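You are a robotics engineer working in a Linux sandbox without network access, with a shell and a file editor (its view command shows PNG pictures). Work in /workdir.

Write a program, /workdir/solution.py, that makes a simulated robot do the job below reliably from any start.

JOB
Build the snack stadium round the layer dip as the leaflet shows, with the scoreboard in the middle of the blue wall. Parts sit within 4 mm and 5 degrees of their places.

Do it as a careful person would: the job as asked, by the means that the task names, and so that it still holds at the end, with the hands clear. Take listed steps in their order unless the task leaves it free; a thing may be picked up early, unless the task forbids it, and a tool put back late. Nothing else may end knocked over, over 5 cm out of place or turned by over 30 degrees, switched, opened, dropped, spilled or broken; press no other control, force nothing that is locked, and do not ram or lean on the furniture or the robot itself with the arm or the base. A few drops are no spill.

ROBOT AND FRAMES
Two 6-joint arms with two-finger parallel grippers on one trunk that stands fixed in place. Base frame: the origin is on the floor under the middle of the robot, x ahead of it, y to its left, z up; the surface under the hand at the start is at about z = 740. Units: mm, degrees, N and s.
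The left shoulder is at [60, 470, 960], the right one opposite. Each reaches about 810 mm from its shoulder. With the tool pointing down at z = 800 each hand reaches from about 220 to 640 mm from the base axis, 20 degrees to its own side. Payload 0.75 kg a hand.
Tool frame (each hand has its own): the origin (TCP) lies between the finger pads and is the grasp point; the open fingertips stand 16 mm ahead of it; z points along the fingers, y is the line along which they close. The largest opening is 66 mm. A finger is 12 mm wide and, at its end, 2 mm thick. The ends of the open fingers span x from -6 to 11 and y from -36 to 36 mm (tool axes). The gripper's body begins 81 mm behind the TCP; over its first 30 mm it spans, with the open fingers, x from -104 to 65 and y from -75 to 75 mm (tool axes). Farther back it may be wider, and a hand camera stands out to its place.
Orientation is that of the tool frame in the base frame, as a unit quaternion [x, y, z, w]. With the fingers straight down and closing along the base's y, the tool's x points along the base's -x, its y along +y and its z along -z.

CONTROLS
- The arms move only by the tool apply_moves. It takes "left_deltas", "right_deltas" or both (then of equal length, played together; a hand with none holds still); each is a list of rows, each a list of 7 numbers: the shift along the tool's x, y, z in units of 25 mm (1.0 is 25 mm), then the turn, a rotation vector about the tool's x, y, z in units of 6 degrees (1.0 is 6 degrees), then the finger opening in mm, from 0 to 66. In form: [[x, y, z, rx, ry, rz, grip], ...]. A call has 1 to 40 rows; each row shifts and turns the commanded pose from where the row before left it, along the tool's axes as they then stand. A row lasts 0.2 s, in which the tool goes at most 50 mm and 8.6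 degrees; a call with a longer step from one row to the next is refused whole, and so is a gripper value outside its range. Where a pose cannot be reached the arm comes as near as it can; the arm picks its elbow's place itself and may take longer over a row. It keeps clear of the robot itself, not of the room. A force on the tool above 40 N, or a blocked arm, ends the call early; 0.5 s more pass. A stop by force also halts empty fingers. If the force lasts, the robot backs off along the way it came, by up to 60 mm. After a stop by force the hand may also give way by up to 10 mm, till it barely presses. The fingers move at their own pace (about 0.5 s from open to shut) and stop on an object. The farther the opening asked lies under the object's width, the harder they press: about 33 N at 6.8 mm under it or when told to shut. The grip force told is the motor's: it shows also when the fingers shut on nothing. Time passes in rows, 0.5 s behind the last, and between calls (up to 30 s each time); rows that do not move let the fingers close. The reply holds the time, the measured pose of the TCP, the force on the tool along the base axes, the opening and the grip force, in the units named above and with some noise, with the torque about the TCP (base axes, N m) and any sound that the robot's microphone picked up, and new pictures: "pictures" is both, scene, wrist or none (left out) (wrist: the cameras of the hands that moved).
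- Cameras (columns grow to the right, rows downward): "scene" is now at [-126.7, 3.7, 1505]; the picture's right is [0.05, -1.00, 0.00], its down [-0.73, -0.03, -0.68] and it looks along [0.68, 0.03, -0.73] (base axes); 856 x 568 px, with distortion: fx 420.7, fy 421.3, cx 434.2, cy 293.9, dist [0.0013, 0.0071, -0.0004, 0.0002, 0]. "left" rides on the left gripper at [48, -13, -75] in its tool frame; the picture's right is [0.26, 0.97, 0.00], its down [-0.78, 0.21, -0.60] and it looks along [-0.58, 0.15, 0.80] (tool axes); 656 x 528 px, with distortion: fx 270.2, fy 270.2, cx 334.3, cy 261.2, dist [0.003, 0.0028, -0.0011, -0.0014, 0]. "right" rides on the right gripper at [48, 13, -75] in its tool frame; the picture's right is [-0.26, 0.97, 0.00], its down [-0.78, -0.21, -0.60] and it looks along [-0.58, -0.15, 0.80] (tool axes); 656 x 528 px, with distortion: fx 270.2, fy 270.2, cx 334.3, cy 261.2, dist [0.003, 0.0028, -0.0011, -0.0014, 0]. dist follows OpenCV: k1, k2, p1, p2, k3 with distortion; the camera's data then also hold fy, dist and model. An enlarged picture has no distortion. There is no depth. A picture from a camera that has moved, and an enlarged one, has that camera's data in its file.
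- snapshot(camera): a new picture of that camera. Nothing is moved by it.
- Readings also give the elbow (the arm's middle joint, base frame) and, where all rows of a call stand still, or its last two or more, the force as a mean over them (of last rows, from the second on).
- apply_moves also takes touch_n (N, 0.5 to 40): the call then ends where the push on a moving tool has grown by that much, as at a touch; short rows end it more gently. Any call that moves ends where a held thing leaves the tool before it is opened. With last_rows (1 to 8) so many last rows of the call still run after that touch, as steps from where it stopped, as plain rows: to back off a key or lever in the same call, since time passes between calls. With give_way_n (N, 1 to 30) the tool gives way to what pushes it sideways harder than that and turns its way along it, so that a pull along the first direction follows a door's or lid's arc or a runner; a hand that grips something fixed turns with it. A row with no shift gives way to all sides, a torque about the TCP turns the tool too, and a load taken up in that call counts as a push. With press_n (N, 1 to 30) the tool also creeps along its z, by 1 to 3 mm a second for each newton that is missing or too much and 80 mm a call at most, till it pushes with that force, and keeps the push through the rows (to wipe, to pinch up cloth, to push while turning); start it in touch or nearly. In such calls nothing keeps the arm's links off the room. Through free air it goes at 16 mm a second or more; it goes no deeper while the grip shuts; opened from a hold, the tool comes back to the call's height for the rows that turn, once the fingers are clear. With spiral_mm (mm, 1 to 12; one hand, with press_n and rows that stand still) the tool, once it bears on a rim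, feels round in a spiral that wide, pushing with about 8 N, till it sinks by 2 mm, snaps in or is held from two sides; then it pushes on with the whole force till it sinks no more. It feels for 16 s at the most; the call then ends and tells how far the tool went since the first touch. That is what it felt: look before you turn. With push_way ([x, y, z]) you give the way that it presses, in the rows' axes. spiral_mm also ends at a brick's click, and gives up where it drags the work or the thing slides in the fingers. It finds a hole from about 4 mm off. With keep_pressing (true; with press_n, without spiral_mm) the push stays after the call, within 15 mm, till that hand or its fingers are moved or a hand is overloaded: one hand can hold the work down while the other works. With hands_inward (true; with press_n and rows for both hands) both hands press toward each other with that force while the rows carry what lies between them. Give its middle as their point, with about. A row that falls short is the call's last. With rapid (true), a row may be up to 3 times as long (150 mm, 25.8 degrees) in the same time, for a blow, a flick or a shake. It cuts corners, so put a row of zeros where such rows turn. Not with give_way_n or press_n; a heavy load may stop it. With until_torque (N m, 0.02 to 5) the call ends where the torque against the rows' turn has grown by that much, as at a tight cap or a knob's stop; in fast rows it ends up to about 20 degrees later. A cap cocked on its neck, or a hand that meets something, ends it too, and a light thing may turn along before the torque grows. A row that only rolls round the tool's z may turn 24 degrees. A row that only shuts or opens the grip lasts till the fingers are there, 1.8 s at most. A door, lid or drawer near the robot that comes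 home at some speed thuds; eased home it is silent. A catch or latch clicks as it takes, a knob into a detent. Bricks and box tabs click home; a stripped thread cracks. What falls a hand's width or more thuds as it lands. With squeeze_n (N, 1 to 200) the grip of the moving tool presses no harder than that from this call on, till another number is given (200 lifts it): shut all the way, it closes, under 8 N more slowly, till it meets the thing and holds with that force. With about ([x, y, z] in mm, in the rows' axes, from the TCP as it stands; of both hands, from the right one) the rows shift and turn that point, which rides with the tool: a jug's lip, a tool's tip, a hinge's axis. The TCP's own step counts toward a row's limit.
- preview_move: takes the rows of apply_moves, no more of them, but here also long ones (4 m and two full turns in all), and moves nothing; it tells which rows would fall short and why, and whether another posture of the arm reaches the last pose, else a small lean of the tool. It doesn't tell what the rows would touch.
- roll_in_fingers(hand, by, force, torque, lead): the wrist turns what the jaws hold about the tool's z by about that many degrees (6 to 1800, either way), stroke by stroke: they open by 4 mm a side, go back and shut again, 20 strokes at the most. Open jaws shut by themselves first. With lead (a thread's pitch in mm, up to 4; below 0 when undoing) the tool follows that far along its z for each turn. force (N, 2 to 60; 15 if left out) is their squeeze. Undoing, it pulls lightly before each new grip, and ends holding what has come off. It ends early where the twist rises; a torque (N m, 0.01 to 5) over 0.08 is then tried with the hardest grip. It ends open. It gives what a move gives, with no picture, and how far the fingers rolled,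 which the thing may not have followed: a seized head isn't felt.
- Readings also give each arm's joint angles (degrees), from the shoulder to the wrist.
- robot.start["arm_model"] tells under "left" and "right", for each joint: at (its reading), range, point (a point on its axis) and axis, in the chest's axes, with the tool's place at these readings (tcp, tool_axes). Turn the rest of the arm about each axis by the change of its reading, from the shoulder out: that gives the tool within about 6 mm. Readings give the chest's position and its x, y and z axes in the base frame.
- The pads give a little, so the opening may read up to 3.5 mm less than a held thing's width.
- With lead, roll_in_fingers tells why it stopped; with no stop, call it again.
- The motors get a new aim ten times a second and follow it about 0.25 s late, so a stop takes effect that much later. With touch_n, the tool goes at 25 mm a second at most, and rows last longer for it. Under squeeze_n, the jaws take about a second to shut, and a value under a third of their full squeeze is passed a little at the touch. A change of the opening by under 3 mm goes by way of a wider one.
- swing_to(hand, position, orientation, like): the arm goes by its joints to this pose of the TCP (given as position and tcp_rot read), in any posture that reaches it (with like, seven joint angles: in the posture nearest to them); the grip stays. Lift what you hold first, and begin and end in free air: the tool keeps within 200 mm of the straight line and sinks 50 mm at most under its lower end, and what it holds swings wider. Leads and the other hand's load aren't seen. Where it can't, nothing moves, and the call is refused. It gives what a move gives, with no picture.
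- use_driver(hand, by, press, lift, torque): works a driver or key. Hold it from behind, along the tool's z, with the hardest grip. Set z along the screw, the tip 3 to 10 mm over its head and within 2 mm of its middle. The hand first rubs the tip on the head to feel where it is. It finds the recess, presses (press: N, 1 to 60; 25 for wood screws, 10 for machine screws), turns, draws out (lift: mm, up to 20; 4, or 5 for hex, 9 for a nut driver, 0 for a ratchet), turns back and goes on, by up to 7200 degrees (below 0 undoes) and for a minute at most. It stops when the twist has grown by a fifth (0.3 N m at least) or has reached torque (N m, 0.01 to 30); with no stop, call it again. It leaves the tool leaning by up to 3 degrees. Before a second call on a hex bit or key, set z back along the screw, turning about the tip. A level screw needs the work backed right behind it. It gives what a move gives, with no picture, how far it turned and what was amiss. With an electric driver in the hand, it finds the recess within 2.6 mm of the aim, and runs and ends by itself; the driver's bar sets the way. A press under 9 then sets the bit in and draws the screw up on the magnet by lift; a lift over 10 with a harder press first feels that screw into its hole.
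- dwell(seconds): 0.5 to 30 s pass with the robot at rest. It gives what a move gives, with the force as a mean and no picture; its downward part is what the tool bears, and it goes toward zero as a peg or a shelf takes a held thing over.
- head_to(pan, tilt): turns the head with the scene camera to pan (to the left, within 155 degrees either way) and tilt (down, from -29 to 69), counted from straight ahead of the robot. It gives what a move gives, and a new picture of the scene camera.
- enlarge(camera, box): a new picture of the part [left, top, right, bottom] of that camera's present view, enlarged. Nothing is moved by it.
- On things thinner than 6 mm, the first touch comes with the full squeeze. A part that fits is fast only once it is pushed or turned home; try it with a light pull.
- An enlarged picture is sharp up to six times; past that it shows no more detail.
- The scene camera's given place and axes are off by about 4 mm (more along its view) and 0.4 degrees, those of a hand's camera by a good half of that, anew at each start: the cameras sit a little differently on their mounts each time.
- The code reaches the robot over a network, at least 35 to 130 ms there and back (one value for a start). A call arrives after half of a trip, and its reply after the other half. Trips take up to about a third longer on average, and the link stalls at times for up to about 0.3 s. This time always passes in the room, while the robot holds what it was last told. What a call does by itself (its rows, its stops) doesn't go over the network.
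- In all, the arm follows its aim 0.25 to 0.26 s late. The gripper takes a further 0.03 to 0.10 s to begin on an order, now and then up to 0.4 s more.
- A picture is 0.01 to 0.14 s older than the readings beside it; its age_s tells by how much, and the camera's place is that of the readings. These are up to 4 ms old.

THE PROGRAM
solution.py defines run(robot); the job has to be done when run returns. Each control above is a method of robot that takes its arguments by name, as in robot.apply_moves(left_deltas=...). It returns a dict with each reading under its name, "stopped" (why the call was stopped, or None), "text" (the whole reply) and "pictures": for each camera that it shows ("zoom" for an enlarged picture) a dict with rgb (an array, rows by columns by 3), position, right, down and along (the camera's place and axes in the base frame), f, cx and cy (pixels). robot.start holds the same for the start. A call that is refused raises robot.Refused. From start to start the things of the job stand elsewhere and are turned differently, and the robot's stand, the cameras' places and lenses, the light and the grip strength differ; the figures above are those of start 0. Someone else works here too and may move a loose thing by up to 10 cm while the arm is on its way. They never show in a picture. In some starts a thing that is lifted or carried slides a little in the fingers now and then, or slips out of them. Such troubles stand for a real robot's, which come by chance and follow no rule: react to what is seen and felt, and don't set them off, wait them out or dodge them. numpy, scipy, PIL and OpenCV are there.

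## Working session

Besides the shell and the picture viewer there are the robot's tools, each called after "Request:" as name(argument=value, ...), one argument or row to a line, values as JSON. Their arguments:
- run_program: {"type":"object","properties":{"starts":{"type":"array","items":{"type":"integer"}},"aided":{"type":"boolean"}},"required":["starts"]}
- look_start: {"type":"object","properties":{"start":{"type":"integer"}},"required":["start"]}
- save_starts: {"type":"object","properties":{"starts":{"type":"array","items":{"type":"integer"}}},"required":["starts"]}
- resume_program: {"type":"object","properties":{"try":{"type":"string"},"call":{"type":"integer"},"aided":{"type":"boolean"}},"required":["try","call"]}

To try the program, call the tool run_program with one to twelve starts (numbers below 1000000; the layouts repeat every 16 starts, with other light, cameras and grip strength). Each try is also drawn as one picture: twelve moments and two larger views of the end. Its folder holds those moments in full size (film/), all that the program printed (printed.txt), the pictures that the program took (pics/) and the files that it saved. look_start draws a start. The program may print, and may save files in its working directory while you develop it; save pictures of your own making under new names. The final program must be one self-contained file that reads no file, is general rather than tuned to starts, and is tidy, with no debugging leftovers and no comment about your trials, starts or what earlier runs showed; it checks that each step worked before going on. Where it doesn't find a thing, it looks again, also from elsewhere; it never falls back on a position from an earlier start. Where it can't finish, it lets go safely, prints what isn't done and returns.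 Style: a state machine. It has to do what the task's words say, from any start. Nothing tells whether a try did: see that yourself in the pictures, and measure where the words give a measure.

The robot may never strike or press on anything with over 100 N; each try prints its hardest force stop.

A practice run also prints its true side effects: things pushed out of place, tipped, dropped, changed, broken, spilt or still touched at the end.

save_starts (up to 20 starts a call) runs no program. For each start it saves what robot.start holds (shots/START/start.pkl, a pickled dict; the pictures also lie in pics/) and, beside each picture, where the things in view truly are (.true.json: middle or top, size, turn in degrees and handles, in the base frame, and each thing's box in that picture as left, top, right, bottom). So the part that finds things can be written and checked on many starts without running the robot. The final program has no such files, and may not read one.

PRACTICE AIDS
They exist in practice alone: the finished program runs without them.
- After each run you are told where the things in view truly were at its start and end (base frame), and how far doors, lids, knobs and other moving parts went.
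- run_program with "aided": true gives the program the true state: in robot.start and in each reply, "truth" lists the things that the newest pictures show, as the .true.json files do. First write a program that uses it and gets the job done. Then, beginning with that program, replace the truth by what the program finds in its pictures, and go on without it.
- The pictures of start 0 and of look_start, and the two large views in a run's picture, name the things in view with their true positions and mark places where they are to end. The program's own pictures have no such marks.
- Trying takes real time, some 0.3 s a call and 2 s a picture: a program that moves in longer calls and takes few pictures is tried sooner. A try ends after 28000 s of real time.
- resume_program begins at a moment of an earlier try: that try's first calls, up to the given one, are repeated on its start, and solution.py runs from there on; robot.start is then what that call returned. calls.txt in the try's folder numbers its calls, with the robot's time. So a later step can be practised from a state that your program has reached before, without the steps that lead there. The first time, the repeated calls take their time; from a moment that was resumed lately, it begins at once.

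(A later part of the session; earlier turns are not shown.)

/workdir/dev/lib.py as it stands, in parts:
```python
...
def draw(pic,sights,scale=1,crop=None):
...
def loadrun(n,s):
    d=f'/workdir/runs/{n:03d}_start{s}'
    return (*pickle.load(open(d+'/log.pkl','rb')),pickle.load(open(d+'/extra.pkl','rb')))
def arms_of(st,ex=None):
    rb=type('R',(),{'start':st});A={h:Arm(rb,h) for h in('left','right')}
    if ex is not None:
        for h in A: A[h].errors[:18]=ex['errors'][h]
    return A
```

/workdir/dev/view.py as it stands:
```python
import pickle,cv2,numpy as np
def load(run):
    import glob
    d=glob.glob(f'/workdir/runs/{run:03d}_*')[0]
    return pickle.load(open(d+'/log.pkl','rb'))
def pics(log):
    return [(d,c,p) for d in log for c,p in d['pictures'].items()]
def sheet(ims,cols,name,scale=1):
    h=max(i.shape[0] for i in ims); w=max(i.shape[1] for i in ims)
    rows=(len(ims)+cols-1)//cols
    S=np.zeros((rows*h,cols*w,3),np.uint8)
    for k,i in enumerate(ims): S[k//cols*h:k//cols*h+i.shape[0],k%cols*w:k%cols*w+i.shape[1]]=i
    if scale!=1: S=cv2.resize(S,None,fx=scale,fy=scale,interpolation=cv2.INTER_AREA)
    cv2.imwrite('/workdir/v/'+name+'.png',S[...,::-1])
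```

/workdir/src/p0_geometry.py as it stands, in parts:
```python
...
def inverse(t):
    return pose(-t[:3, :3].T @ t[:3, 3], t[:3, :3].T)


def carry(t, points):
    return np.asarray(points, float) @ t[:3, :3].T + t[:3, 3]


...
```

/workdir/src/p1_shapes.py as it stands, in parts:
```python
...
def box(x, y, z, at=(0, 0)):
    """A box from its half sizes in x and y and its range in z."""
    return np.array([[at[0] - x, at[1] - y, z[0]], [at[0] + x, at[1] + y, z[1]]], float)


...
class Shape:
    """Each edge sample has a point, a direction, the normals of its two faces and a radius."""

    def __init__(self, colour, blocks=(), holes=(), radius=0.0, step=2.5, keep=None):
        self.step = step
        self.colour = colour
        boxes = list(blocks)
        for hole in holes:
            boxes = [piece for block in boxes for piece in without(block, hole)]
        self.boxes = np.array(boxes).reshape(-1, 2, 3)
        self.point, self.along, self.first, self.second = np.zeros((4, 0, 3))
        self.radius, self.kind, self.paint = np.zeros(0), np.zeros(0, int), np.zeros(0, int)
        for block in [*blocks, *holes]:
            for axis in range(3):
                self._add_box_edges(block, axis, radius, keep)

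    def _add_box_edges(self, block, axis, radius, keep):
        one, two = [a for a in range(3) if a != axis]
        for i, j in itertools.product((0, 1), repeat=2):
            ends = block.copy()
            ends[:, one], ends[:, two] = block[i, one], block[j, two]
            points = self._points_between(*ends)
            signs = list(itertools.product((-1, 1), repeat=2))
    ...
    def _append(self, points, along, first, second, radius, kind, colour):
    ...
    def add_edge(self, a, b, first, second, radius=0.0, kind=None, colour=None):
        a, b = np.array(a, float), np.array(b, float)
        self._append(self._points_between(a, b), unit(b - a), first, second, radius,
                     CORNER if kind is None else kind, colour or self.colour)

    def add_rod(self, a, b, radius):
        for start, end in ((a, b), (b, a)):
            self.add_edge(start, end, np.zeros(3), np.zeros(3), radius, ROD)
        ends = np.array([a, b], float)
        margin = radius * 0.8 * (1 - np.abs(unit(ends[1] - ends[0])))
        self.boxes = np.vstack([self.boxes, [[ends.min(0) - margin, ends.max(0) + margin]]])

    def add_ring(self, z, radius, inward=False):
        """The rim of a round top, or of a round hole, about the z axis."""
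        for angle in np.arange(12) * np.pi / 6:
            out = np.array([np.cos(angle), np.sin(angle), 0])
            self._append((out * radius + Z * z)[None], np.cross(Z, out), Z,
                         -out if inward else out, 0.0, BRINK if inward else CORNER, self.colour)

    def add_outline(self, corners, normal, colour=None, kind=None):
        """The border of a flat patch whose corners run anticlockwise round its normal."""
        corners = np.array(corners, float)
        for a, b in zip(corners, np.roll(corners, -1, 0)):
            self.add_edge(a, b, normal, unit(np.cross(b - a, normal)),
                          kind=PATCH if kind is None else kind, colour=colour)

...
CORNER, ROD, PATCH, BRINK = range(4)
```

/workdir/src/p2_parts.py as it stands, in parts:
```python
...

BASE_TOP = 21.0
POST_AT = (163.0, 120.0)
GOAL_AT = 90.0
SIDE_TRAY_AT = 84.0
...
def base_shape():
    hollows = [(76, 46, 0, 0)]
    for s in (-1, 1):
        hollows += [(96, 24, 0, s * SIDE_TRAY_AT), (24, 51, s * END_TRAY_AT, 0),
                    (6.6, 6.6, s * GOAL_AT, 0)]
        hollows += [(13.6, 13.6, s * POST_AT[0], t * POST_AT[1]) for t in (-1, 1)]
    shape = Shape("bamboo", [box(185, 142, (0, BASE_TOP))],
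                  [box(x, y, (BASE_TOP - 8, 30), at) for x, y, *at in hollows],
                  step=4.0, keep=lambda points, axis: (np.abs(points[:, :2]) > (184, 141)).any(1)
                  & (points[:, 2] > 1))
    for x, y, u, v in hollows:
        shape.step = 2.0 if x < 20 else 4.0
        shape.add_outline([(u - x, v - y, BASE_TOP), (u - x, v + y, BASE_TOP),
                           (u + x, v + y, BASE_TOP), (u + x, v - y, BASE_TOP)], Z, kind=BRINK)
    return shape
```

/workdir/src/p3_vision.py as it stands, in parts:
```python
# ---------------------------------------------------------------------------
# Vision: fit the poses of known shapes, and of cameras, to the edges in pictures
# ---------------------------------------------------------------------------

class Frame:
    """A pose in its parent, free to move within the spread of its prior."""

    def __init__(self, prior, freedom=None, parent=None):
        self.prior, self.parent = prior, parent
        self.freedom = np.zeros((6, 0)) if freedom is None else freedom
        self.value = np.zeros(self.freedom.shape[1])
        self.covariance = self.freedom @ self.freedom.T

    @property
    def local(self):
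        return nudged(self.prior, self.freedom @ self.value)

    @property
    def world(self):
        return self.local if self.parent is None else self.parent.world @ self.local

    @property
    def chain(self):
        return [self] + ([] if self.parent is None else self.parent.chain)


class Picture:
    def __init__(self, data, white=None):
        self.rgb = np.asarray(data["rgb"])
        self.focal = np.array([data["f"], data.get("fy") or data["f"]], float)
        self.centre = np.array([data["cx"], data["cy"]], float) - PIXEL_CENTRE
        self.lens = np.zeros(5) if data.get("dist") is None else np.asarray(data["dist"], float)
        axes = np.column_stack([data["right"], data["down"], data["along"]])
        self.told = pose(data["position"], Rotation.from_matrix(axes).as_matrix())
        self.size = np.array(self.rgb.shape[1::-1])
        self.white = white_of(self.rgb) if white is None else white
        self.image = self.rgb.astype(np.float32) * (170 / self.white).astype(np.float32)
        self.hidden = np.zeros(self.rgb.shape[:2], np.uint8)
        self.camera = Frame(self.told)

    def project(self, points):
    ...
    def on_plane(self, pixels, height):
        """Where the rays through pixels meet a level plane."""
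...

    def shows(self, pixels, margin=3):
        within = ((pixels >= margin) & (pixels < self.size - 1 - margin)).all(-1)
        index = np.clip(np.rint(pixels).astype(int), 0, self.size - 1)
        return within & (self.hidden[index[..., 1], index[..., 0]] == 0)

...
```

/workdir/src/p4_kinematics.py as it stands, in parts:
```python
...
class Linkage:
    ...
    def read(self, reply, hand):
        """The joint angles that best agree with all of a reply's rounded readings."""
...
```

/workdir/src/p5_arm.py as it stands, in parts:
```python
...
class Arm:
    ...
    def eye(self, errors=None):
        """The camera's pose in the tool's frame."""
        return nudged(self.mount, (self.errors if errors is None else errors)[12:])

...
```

View /workdir/v/hull.png

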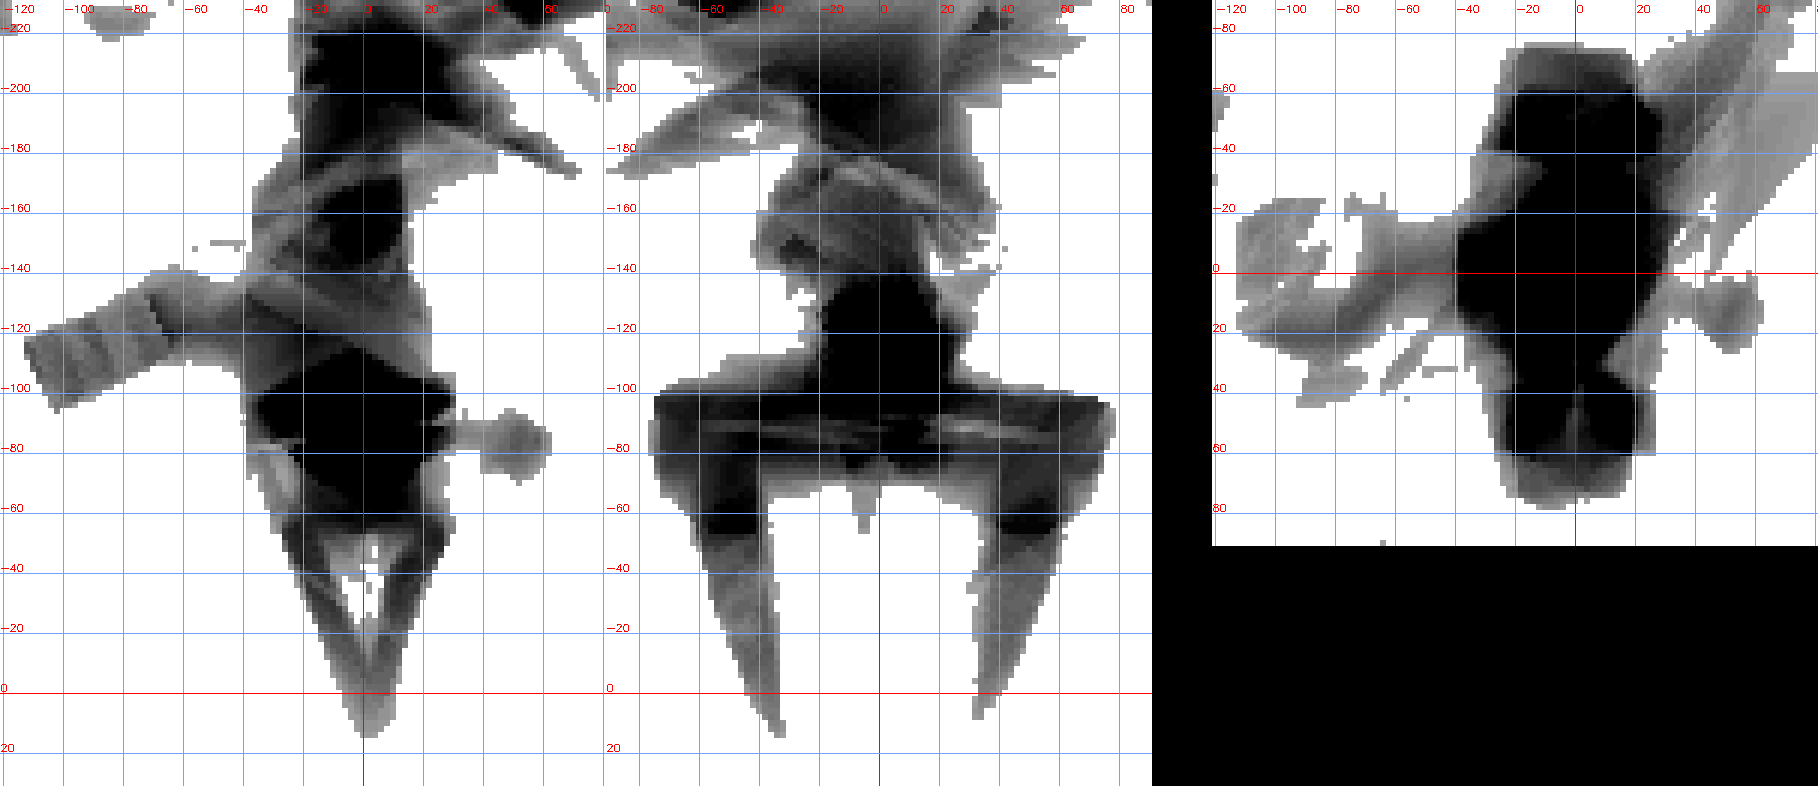

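View /workdir/v/fing.png

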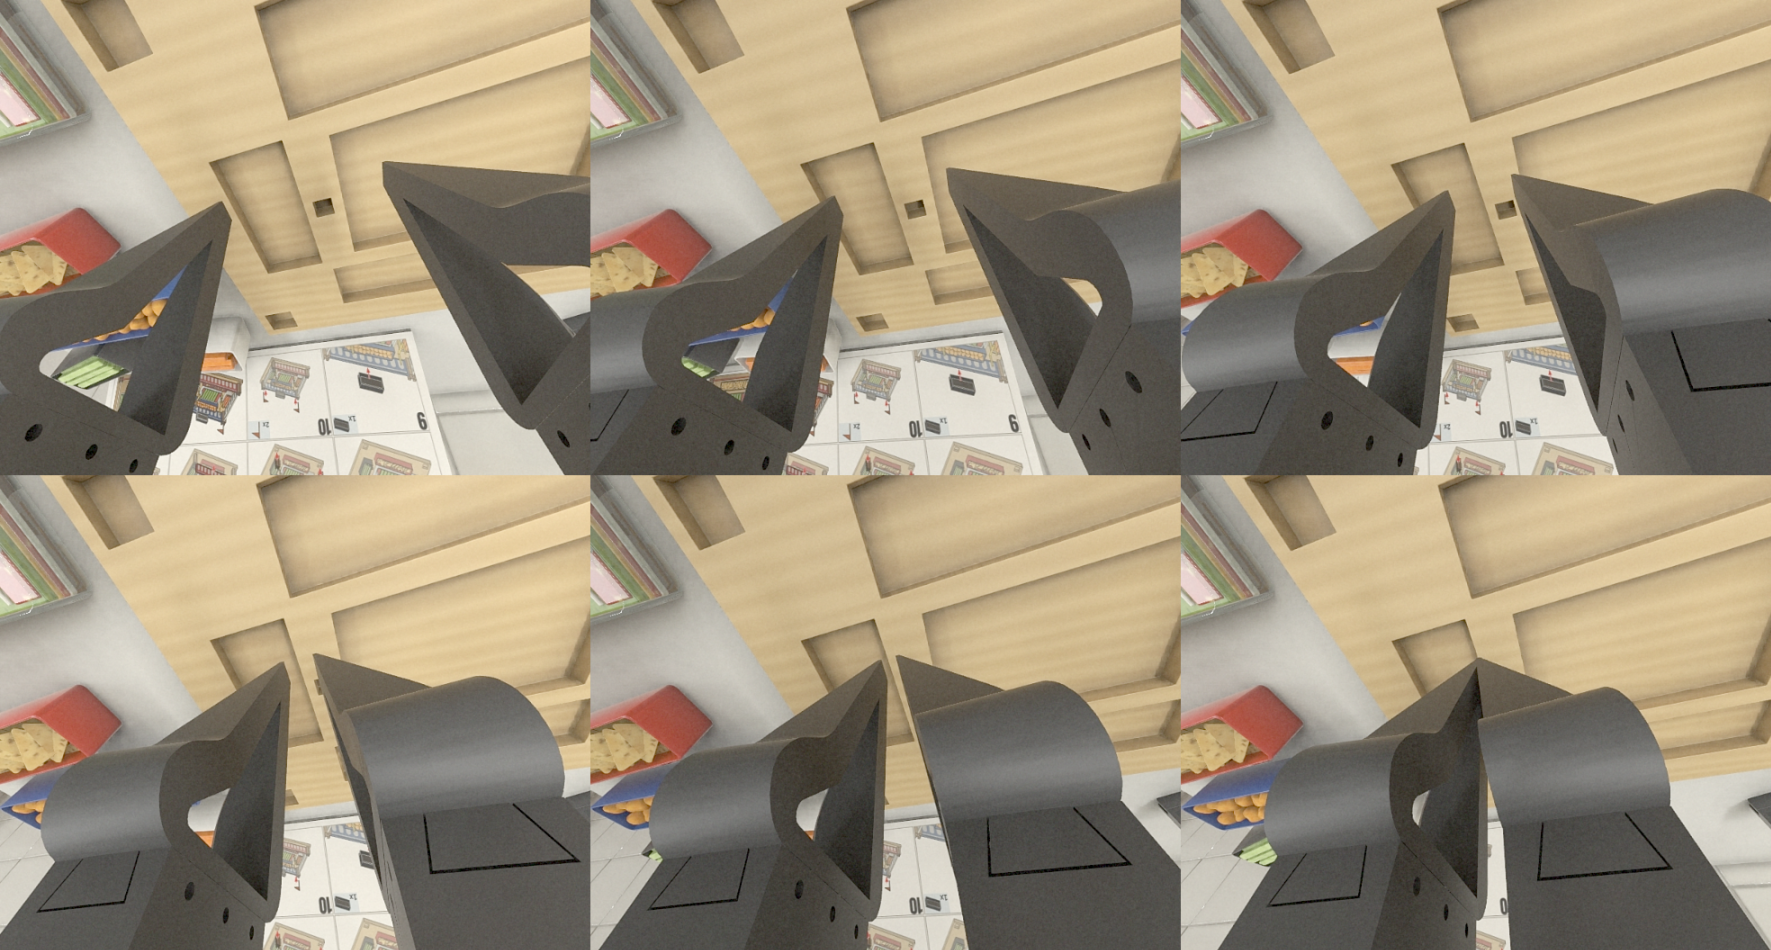

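```bash
cd /workdir/dev; cat > t0.py <<'E'
exec(open('lib.py').read())
ims=[]
for s,tags in ((12,('post hover','post near','goal hover','goal near')),(3,('red hover','red near','black hover','black near')),(2,('dish hover','dish near')),(5,('wall hover','wall meet'))):
    st,log,ex=loadrun(7,s)
    for t in tags:
        d=[d for d in log if d['tag']==t][0];ims.append(d['pictures'][d['hand']]['rgb'])
sheet(ims,4,'inhand',.75)
E
python3 t0.py
```

```text
(no output)
```

View /workdir/v/inhand.png

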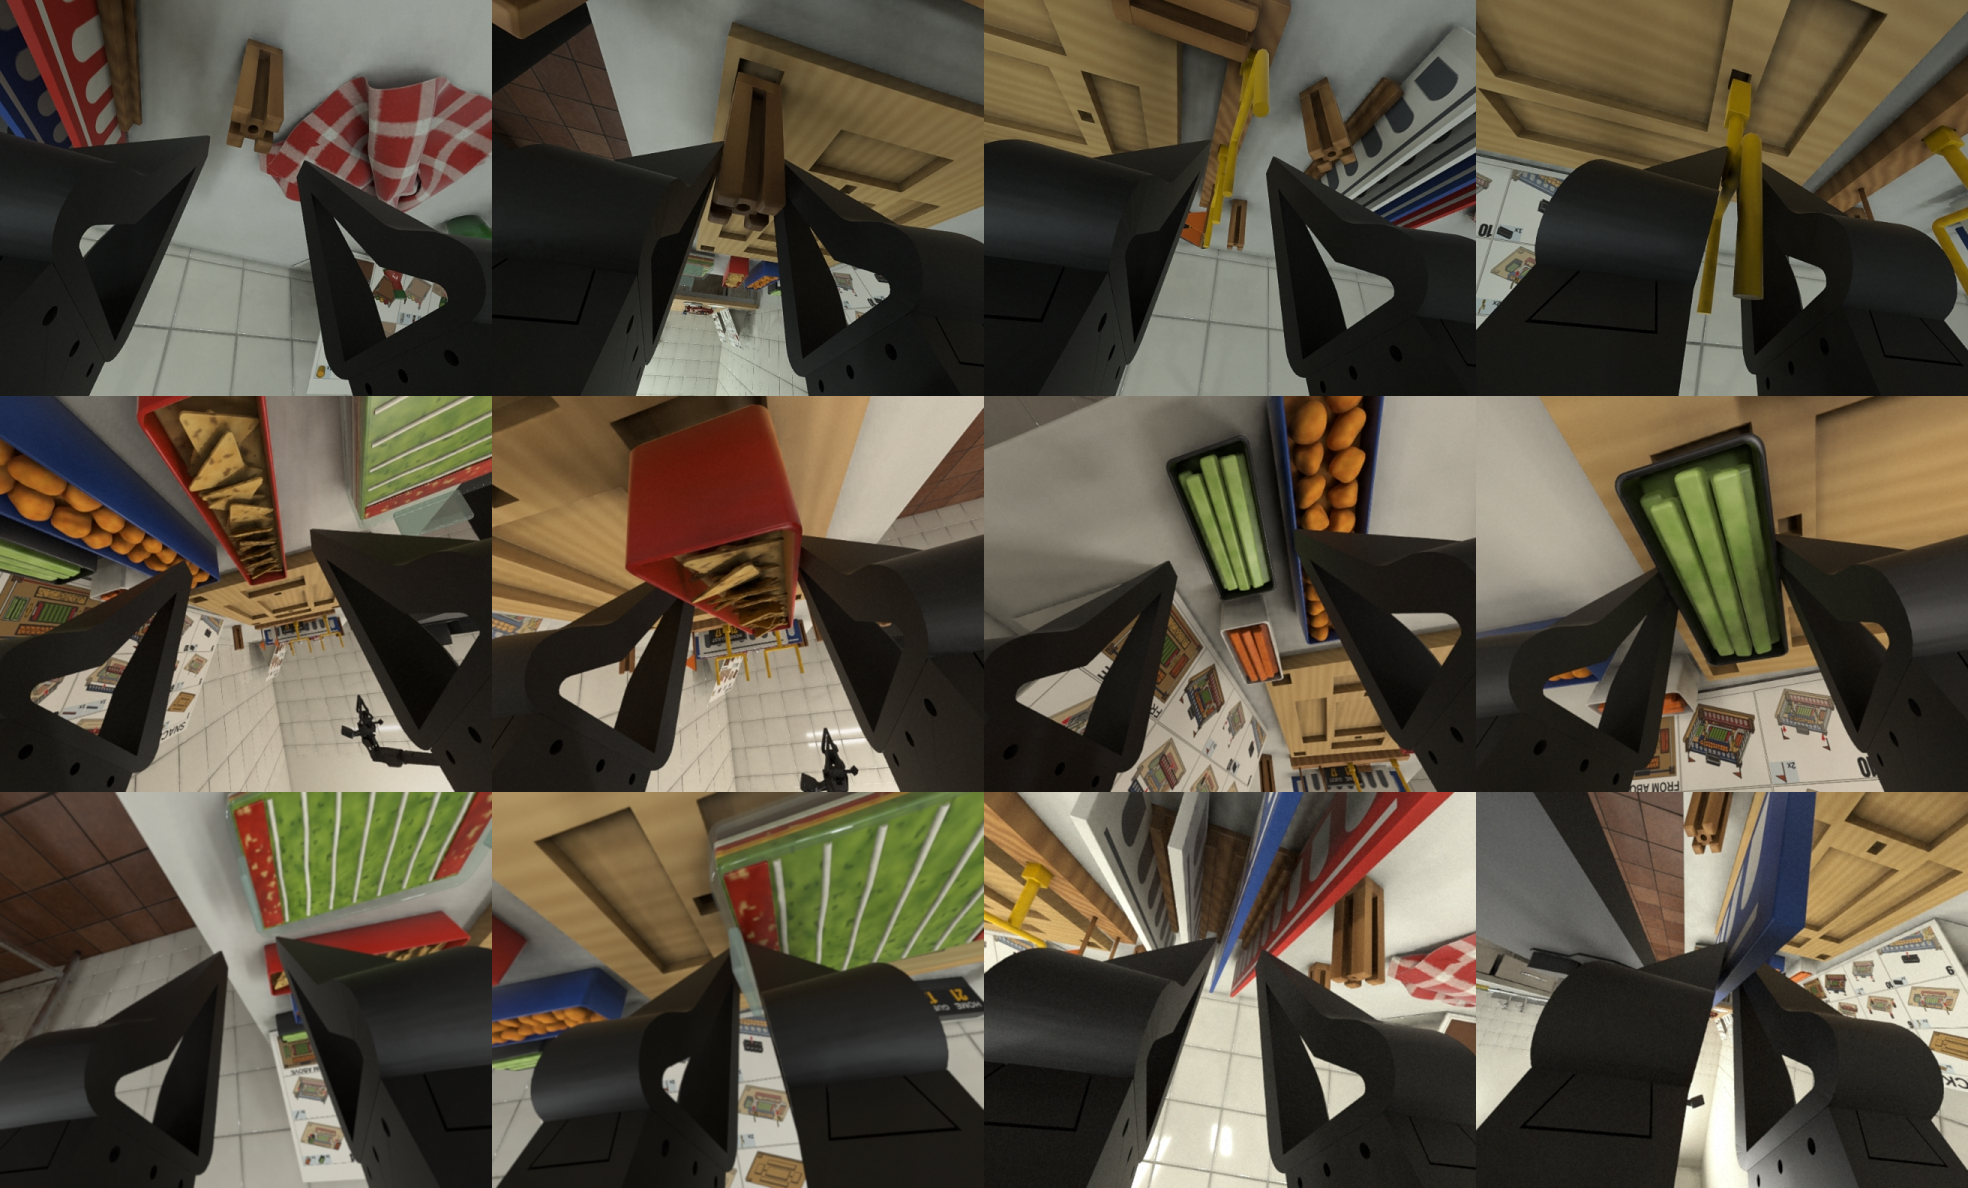

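```bash
cd /workdir/dev; cat > t0.py <<'E'
exec(open('lib.py').read())
st,log=load(4);P=pics(log)
print([(i,c,p['rgb'].shape,round(p['f'])) for i,(d,c,p) in enumerate(P) if i>26])
sheet([P[i][2]['rgb'] for i in range(28,43,2)],4,'close',.75)
E
python3 t0.py
```

```text
[(27, 'left', (528, 656, 3), 270), (28, 'zoom', (527, 656, 3), 612), (29, 'left', (528, 656, 3), 270), (30, 'zoom', (527, 656, 3), 612), (31, 'left', (528, 656, 3), 270), (32, 'zoom', (527, 656, 3), 612), (33, 'left', (528, 656, 3), 270), (34, 'zoom', (527, 656, 3), 612), (35, 'left', (528, 656, 3), 270), (36, 'zoom', (527, 656, 3), 612), (37, 'left', (528, 656, 3), 270), (38, 'zoom', (527, 656, 3), 612), (39, 'left', (528, 656, 3), 270), (40, 'zoom', (527, 656, 3), 612), (41, 'left', (528, 656, 3), 270), (42, 'zoom', (527, 656, 3), 612)]
```

View /workdir/v/close.png

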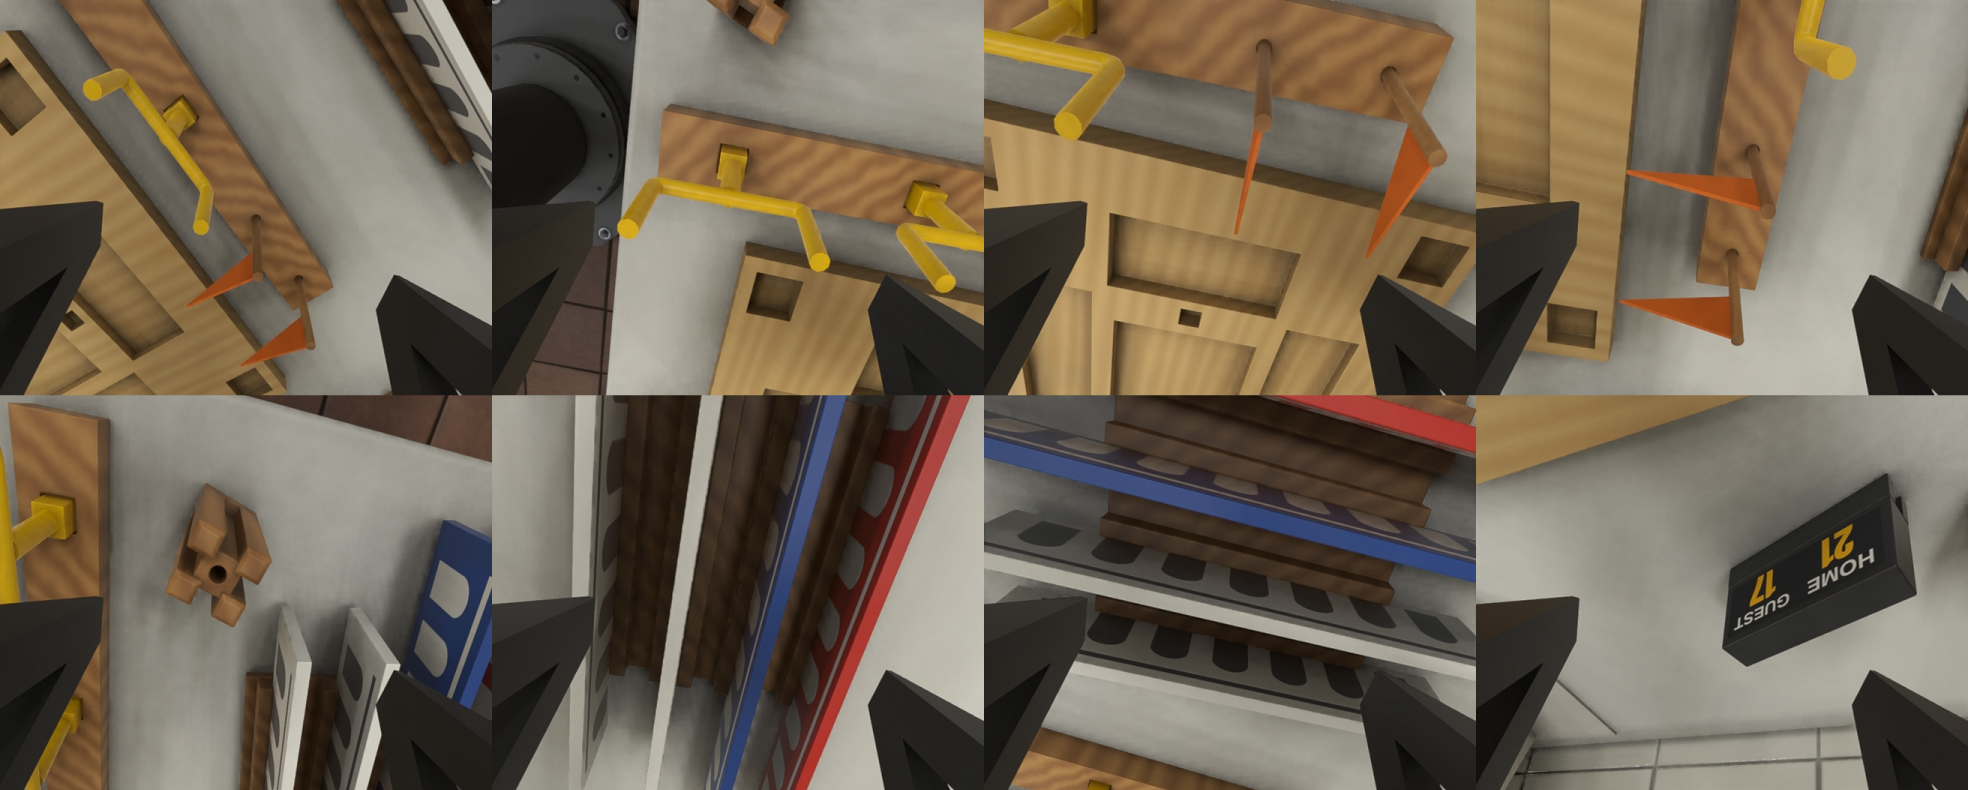

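```bash
cd /workdir/dev; cat > t0.py <<'E'
exec(open('lib.py').read())
ims=[]
for s,tags in ((2,('dish hover','dish near')),(12,('goal lifted','post lifted')),(5,('wall meet',)),(3,('red near',))):
    st,log,ex=loadrun(7,s)
    for t in tags:
        d=[d for d in log if d['tag']==t and 'zoom' in d['pictures']][0];ims.append(d['pictures']['zoom']['rgb'])
sheet(ims,3,'inhand',.75)
E
python3 t0.py
```

```text
(no output)
```

View /workdir/v/inhand.png

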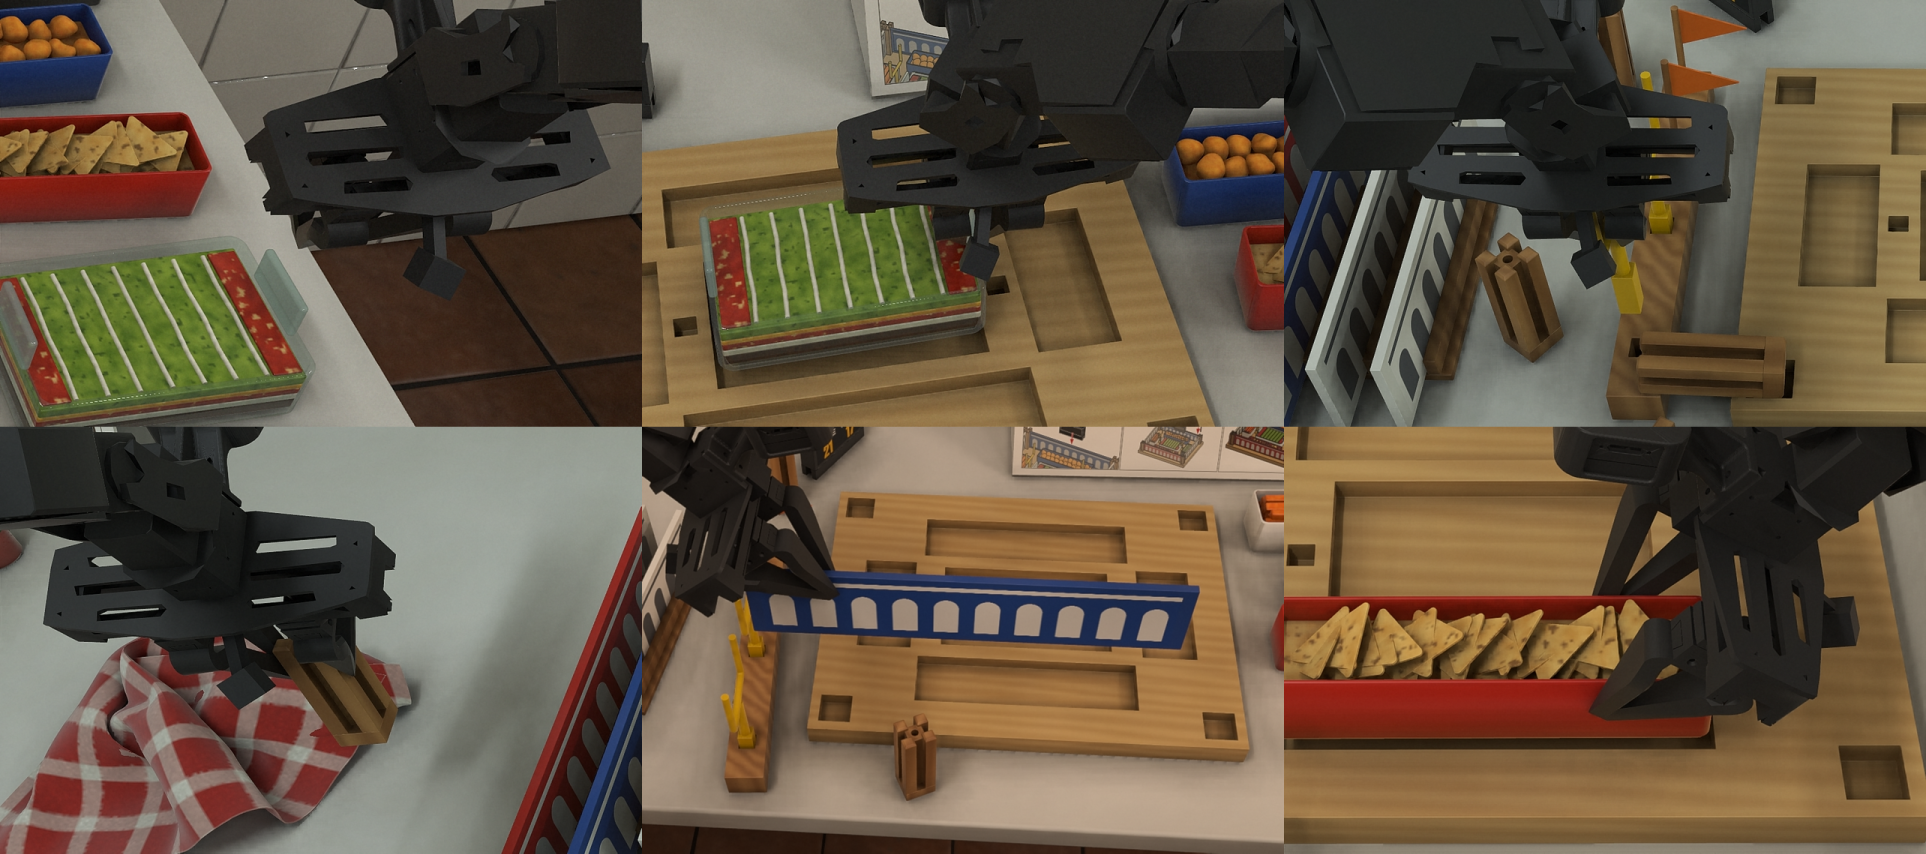

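```bash
cd /workdir; python3 - <<'E'
s=open('src/p1_shapes.py').read()
s=s.replace('''    def __init__(self, colour, blocks=(), holes=(), radius=0.0, step=2.5, keep=None):''','''    def __init__(self, colour, blocks=(), holes=(), radius=0.0, corner=0.0, step=2.5, keep=None):''')
s=s.replace('''                self._add_box_edges(block, axis, radius, keep)

    def _add_box_edges(self, block, axis, radius, keep):
        one, two = [a for a in range(3) if a != axis]
        for i, j in itertools.product((0, 1), repeat=2):
            ends = block.copy()
            ends[:, one], ends[:, two] = block[i, one], block[j, two]
''','''                self._add_box_edges(block, axis, radius, corner, keep)

    def _add_box_edges(self, block, axis, radius, corner, keep):
        one, two = [a for a in range(3) if a != axis]
        radius, trim = (corner, radius) if axis == 2 else (radius, corner)
        for i, j in itertools.product((0, 1), repeat=2):
            ends = block.copy()
            ends[:, one], ends[:, two] = block[i, one], block[j, two]
            ends[:, axis] += (trim, -trim)
''')
open('src/p1_shapes.py','w').write(s)
s=open('src/p2_parts.py').read()
s=s.replace("(BASE_TOP - 8, 30)","(FLOOR, 30)").replace("BASE_TOP = 21.0\n","BASE_TOP = 21.0\nFLOOR = 9.0\n")
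s+='''
def dish_shape():
    shape = Shape("green", [box(71.5, 41.5, (3, 37))], keep=lambda points, axis: points[:, 0] > 99)
    for s in (-1, 1):
        near, far = sorted((s * 57.0, s * 71.5))
        shape.add_outline([(near, -41, 37), (far, -41, 37), (far, 41, 37), (near, 41, 37)], Z, "red")
        shape.add_edge((-55, s * 41.5, 37), (55, s * 41.5, 37), Z, s * Y)
        shape.add_edge((-66, s * 41.5, 3), (66, s * 41.5, 3), -Z, s * Y, colour="glass")
        shape.add_edge((s * 71.5, -36, 3), (s * 71.5, 36, 3), -Z, s * X, colour="glass")
    return shape


def tray_shape(colour, half):
    return Shape(colour, [box(half, 23, (0, 42))], [box(half - 2.5, 20.5, (30, 50))], radius=1.0, corner=4.0)


def goal_shape():
    shape = Shape("yellow", [box(6, 6, (0, 22))], step=1.5)
    shape.add_rod((0, 0, 22), (0, 0, 72), 3.5)
    shape.add_rod((0, -25, 75), (0, 25, 75), 3.0)
    for s in (-1, 1):
        shape.add_rod((0, s * 28, 78), (0, s * 28, 125), 3.0)
        shape.add_ring(125, 3.0, at=(0, s * 28))
    return shape


def post_shape():
    slots = [box(4, 4, (12, 90), at) for at in ((11, 0), (-11, 0), (0, 11), (0, -11))]
    shape = Shape("walnut", [box(13, 13, (0, 84))], slots + [box(4, 20, (77, 90)), box(20, 4, (77, 90)),
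                                                             box(7, 7, (77, 90))], radius=0.6, corner=0.6, step=2.0)
    shape.add_ring(77, 3.0, inward=True)
    return shape


def wall_shape(colour, half):
    return Shape(colour, [box(half, 3, (0, 65))])


def board_shape():
    return Shape("black", [box(35, 8, (0, 44))], [box(40, 3.8, (-1, 12))], step=2.0)


def pennant_shape():
    shape = Shape("walnut", step=1.5)
    shape.add_rod((0, 0, 0), (0, 0, 95), 2.5)
    shape.add_ring(95, 2.5)
    shape.add_ring(0, 2.5, face=-1)
    flag = [(2.5, 0, 69), (45.5, 0, 81), (2.5, 0, 93)]
    shape.add_outline(flag, -Y, "orange")
    shape.add_outline(flag[::-1], Y, "orange")
    return shape

'''
open('src/p2_parts.py','w').write(s)
s=open('src/p1_shapes.py').read()
a=s.index("    def add_ring");b=s.index("    def add_outline")
s=s[:a]+'''    def add_ring(self, z, radius, at=(0, 0), face=1, inward=False):
        """The rim of a round end that faces up or down, or of a round hole."""
        for angle in np.arange(12) * np.pi / 6:
            out = np.array([np.cos(angle), np.sin(angle), 0])
            self._append((out * radius + (*at, z))[None], np.cross(Z, out), face * Z,
                         -out if inward else out, 0.0, BRINK if inward else CORNER, self.colour)

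'''+s[b:]
open('src/p1_shapes.py','w').write(s)

s=open('src/p3_vision.py').read()
s=s.replace('''    def shows(self, pixels, margin=3):''','''    def hide(self, pieces, margin):
        """Mask convex pieces, each given by its corners."""
        mask = np.zeros_like(self.hidden)
        for corners in pieces:
            points = carry(inverse(self.camera.world), corners)
            front, back = points[points[:, 2] >= 4, None], points[points[:, 2] < 4]
            if len(front):
                cuts = front + (back - front) * (4 - front[..., 2:]) / (back - front)[..., 2:]
                points = np.vstack([front[:, 0], cuts.reshape(-1, 3)])
                pixels = points[:, :2] / points[:, 2:] * self.focal + self.centre
                cv2.fillConvexPoly(mask, cv2.convexHull(np.rint(pixels).astype(np.int32)), 1)
        size = 2 * int(margin) + 1
        self.hidden |= cv2.dilate(mask, np.ones((size, size), np.uint8))

    def shows(self, pixels, margin=3):''')
open('src/p3_vision.py','w').write(s)

open('src/p4b_gripper.py','w').write('''# ---------------------------------------------------------------------------
# The gripper's outline, in the tool's frame
# ---------------------------------------------------------------------------

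# Sections through a finger: z, its range in x, and its range in y outside the pad.
FINGER = np.array([[16.5, -3, 7, 0, 2.5], [-10, -11, 13.5, 0.5, 12], [-40, -20, 21, 2.5, 24],
                   [-50, -25, 28, 3, 28], [-57, -27, 29, 3.5, 30], [-65, -24, 23, 4, 33],
                   [-80, -23, 21, 4, 40]])


def corners_of(block):
    return np.array(list(itertools.product(*np.transpose(block))), float)


def finger_pieces(width):
    """Convex pieces of both fingers, each as the eight corners of a warped box."""
    return [np.array([(x, side * (width / 2 + y), z) for z, *spans in pair for x in spans[:2] for y in spans[2:]])
            for side in (-1, 1) for pair in zip(FINGER, FINGER[1:])]


def body_pieces(side):
    """The rail, the neck, the bulky mount and the hand camera."""
    blocks = ([(-37, -77, -103), (29, 77, -74)], [(-38, -28, -215), (24, 28, -103)],
              [(-113, -25, -143), (-38, 25, -95)], [(29, -side * 1, -94), (63, -side * 26, -71)])
    return [corners_of(block) for block in blocks]


def skin_of(piece, step):
    """Points on the faces of a warped box."""
    cube = piece.reshape(2, 2, 2, 3)
    ends = []
    for axis in range(3):
        share = np.linspace(0, 1, int(np.linalg.norm(np.diff(cube, axis=axis), axis=-1).max() / step) + 2)
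        ends.append(np.column_stack([1 - share, share]))
    points = np.einsum("ai,bj,ck,ijkl->abcl", *ends, cube)
    outer = np.ones(points.shape[:3], bool)
    outer[1:-1, 1:-1, 1:-1] = False
    return points[outer]

''')
E
cd dev; cat > t1.py <<'E'
exec(open('lib.py').read())
ims=[]
for s,tags in ((12,('post hover','post near','goal near')),(3,('red hover','red near','blue near'))):
    st,log,ex=loadrun(7,s);A=arms_of(st,ex)
    for t in tags:
        d=[d for d in log if d['tag']==t][0];a=A[d['hand']];pic=Picture(d['pictures'][a.hand]);pic.camera=Frame(a.eye())
        pic.hide(finger_pieces(d['width'][a.hand]),0);pic.rgb=np.clip((pic.rgb/255.)**.5*255,0,255).astype(np.uint8);ims.append(draw(pic,[]))
sheet(ims,3,'mask',.9)
from scipy.optimize import fsolve
for s,pts in {0:[(115,284),(514,300),(136,2),(551,17)],1:[(29,247),(430,322)],2:[(176,297),(478,262),(157,62),(478,38)],3:[(25,308),(410,292),(12,17),(424,3)],5:[(68,290),(468,297)],12:[(127,298),(524,305),(139,9),(558,14)]}.items():
    st,log,ex=loadrun(7,s);told0=Picture(log[0]['pictures']['scene']).told
    pic=Picture([d for d in log if d['tag']=='leaflet'][0]['pictures']['zoom']);pic.camera=Frame(ex['scene']@inverse(told0)@pic.told)
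    P=pic.on_plane(np.array(pts[:2])/.7,740);print(s,'base',ex['base'][:2,3],P.ravel())
    if len(pts)>2:
        for z in (950,980,1000,1020): Q=pic.on_plane(np.array(pts[2:])/.7,z);print('    ',z,Q.ravel(),np.linalg.norm(Q[0]-Q[1]),np.linalg.norm(P[0]-P[1]))
E
python3 t1.py
```

```text
0 base [479.1  -54.52] [ 684.18  -85.91  740.    678.58 -530.86  740.  ]
     950 [ 936.88 -100.55  950.    922.28 -566.68  950.  ] 466.35586569382417 444.9778446869731
     980 [ 879.64  -94.74  980.    865.83 -535.73  980.  ] 441.2076300333519 444.9778446869731
     1000 [ 841.48  -90.86 1000.    828.19 -515.1  1000.  ] 424.44213959303704 444.9778446869731
     1020 [ 803.32  -86.99 1020.    790.56 -494.47 1020.  ] 407.6766491527222 444.9778446869731
1 base [479.92  45.11] [ 687.37   86.59  740.    678.73 -339.98  740.  ]
2 base [483.96 -65.53] [ 673.78 -108.99  740.    687.67 -533.07  740.  ]
     950 [ 921.24 -115.43  950.    930.74 -579.36  950.  ] 464.0273408997975 424.30604751740907
     980 [ 865.9  -109.91  980.    874.9  -549.31  980.  ] 439.49049499289583 424.30604751740907
     1000 [ 829.   -106.23 1000.    837.67 -529.27 1000.  ] 423.13259772162803 424.30604751740907
     1020 [ 792.11 -102.55 1020.    800.44 -509.24 1020.  ] 406.7747004503601 424.30604751740907
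3 base [480.39 -21.33] [ 660.3    40.74  740.    677.43 -380.95  740.  ]
     950 [ 906.08   51.85  950.    929.6  -412.43  950.  ] 464.87173466891767 422.03968815916085
     980 [ 850.67   49.17  980.    872.93 -390.2   980.  ] 439.9303452022541 422.03968815916085
     1000 [ 813.73   47.38 1000.    835.15 -375.38 1000.  ] 423.3027522244784 422.03968815916085
     1020 [ 776.8    45.6  1020.    797.37 -360.56 1020.  ] 406.6751592467027 422.03968815916085
5 base [479.86 -54.9 ] [ 676.72  -44.9   740.    688.9  -485.44  740.  ]
12 base [493.56 -59.25] [ 683.48  -97.1   740.    683.14 -539.64  740.  ]
     950 [ 932.54 -104.16  950.    931.38 -570.46  950.  ] 466.3002971946271 442.5346654291782
     980 [ 874.47  -98.42  980.    873.38 -539.28  980.  ] 440.8543095894081 442.5346654291782
     1000 [ 835.76  -94.6  1000.    834.71 -518.49 1000.  ] 423.89031785259544 442.5346654291782
     1020 [ 797.05  -90.77 1020.    796.05 -497.7  1020.  ] 406.92632611578273 442.5346654291782
```

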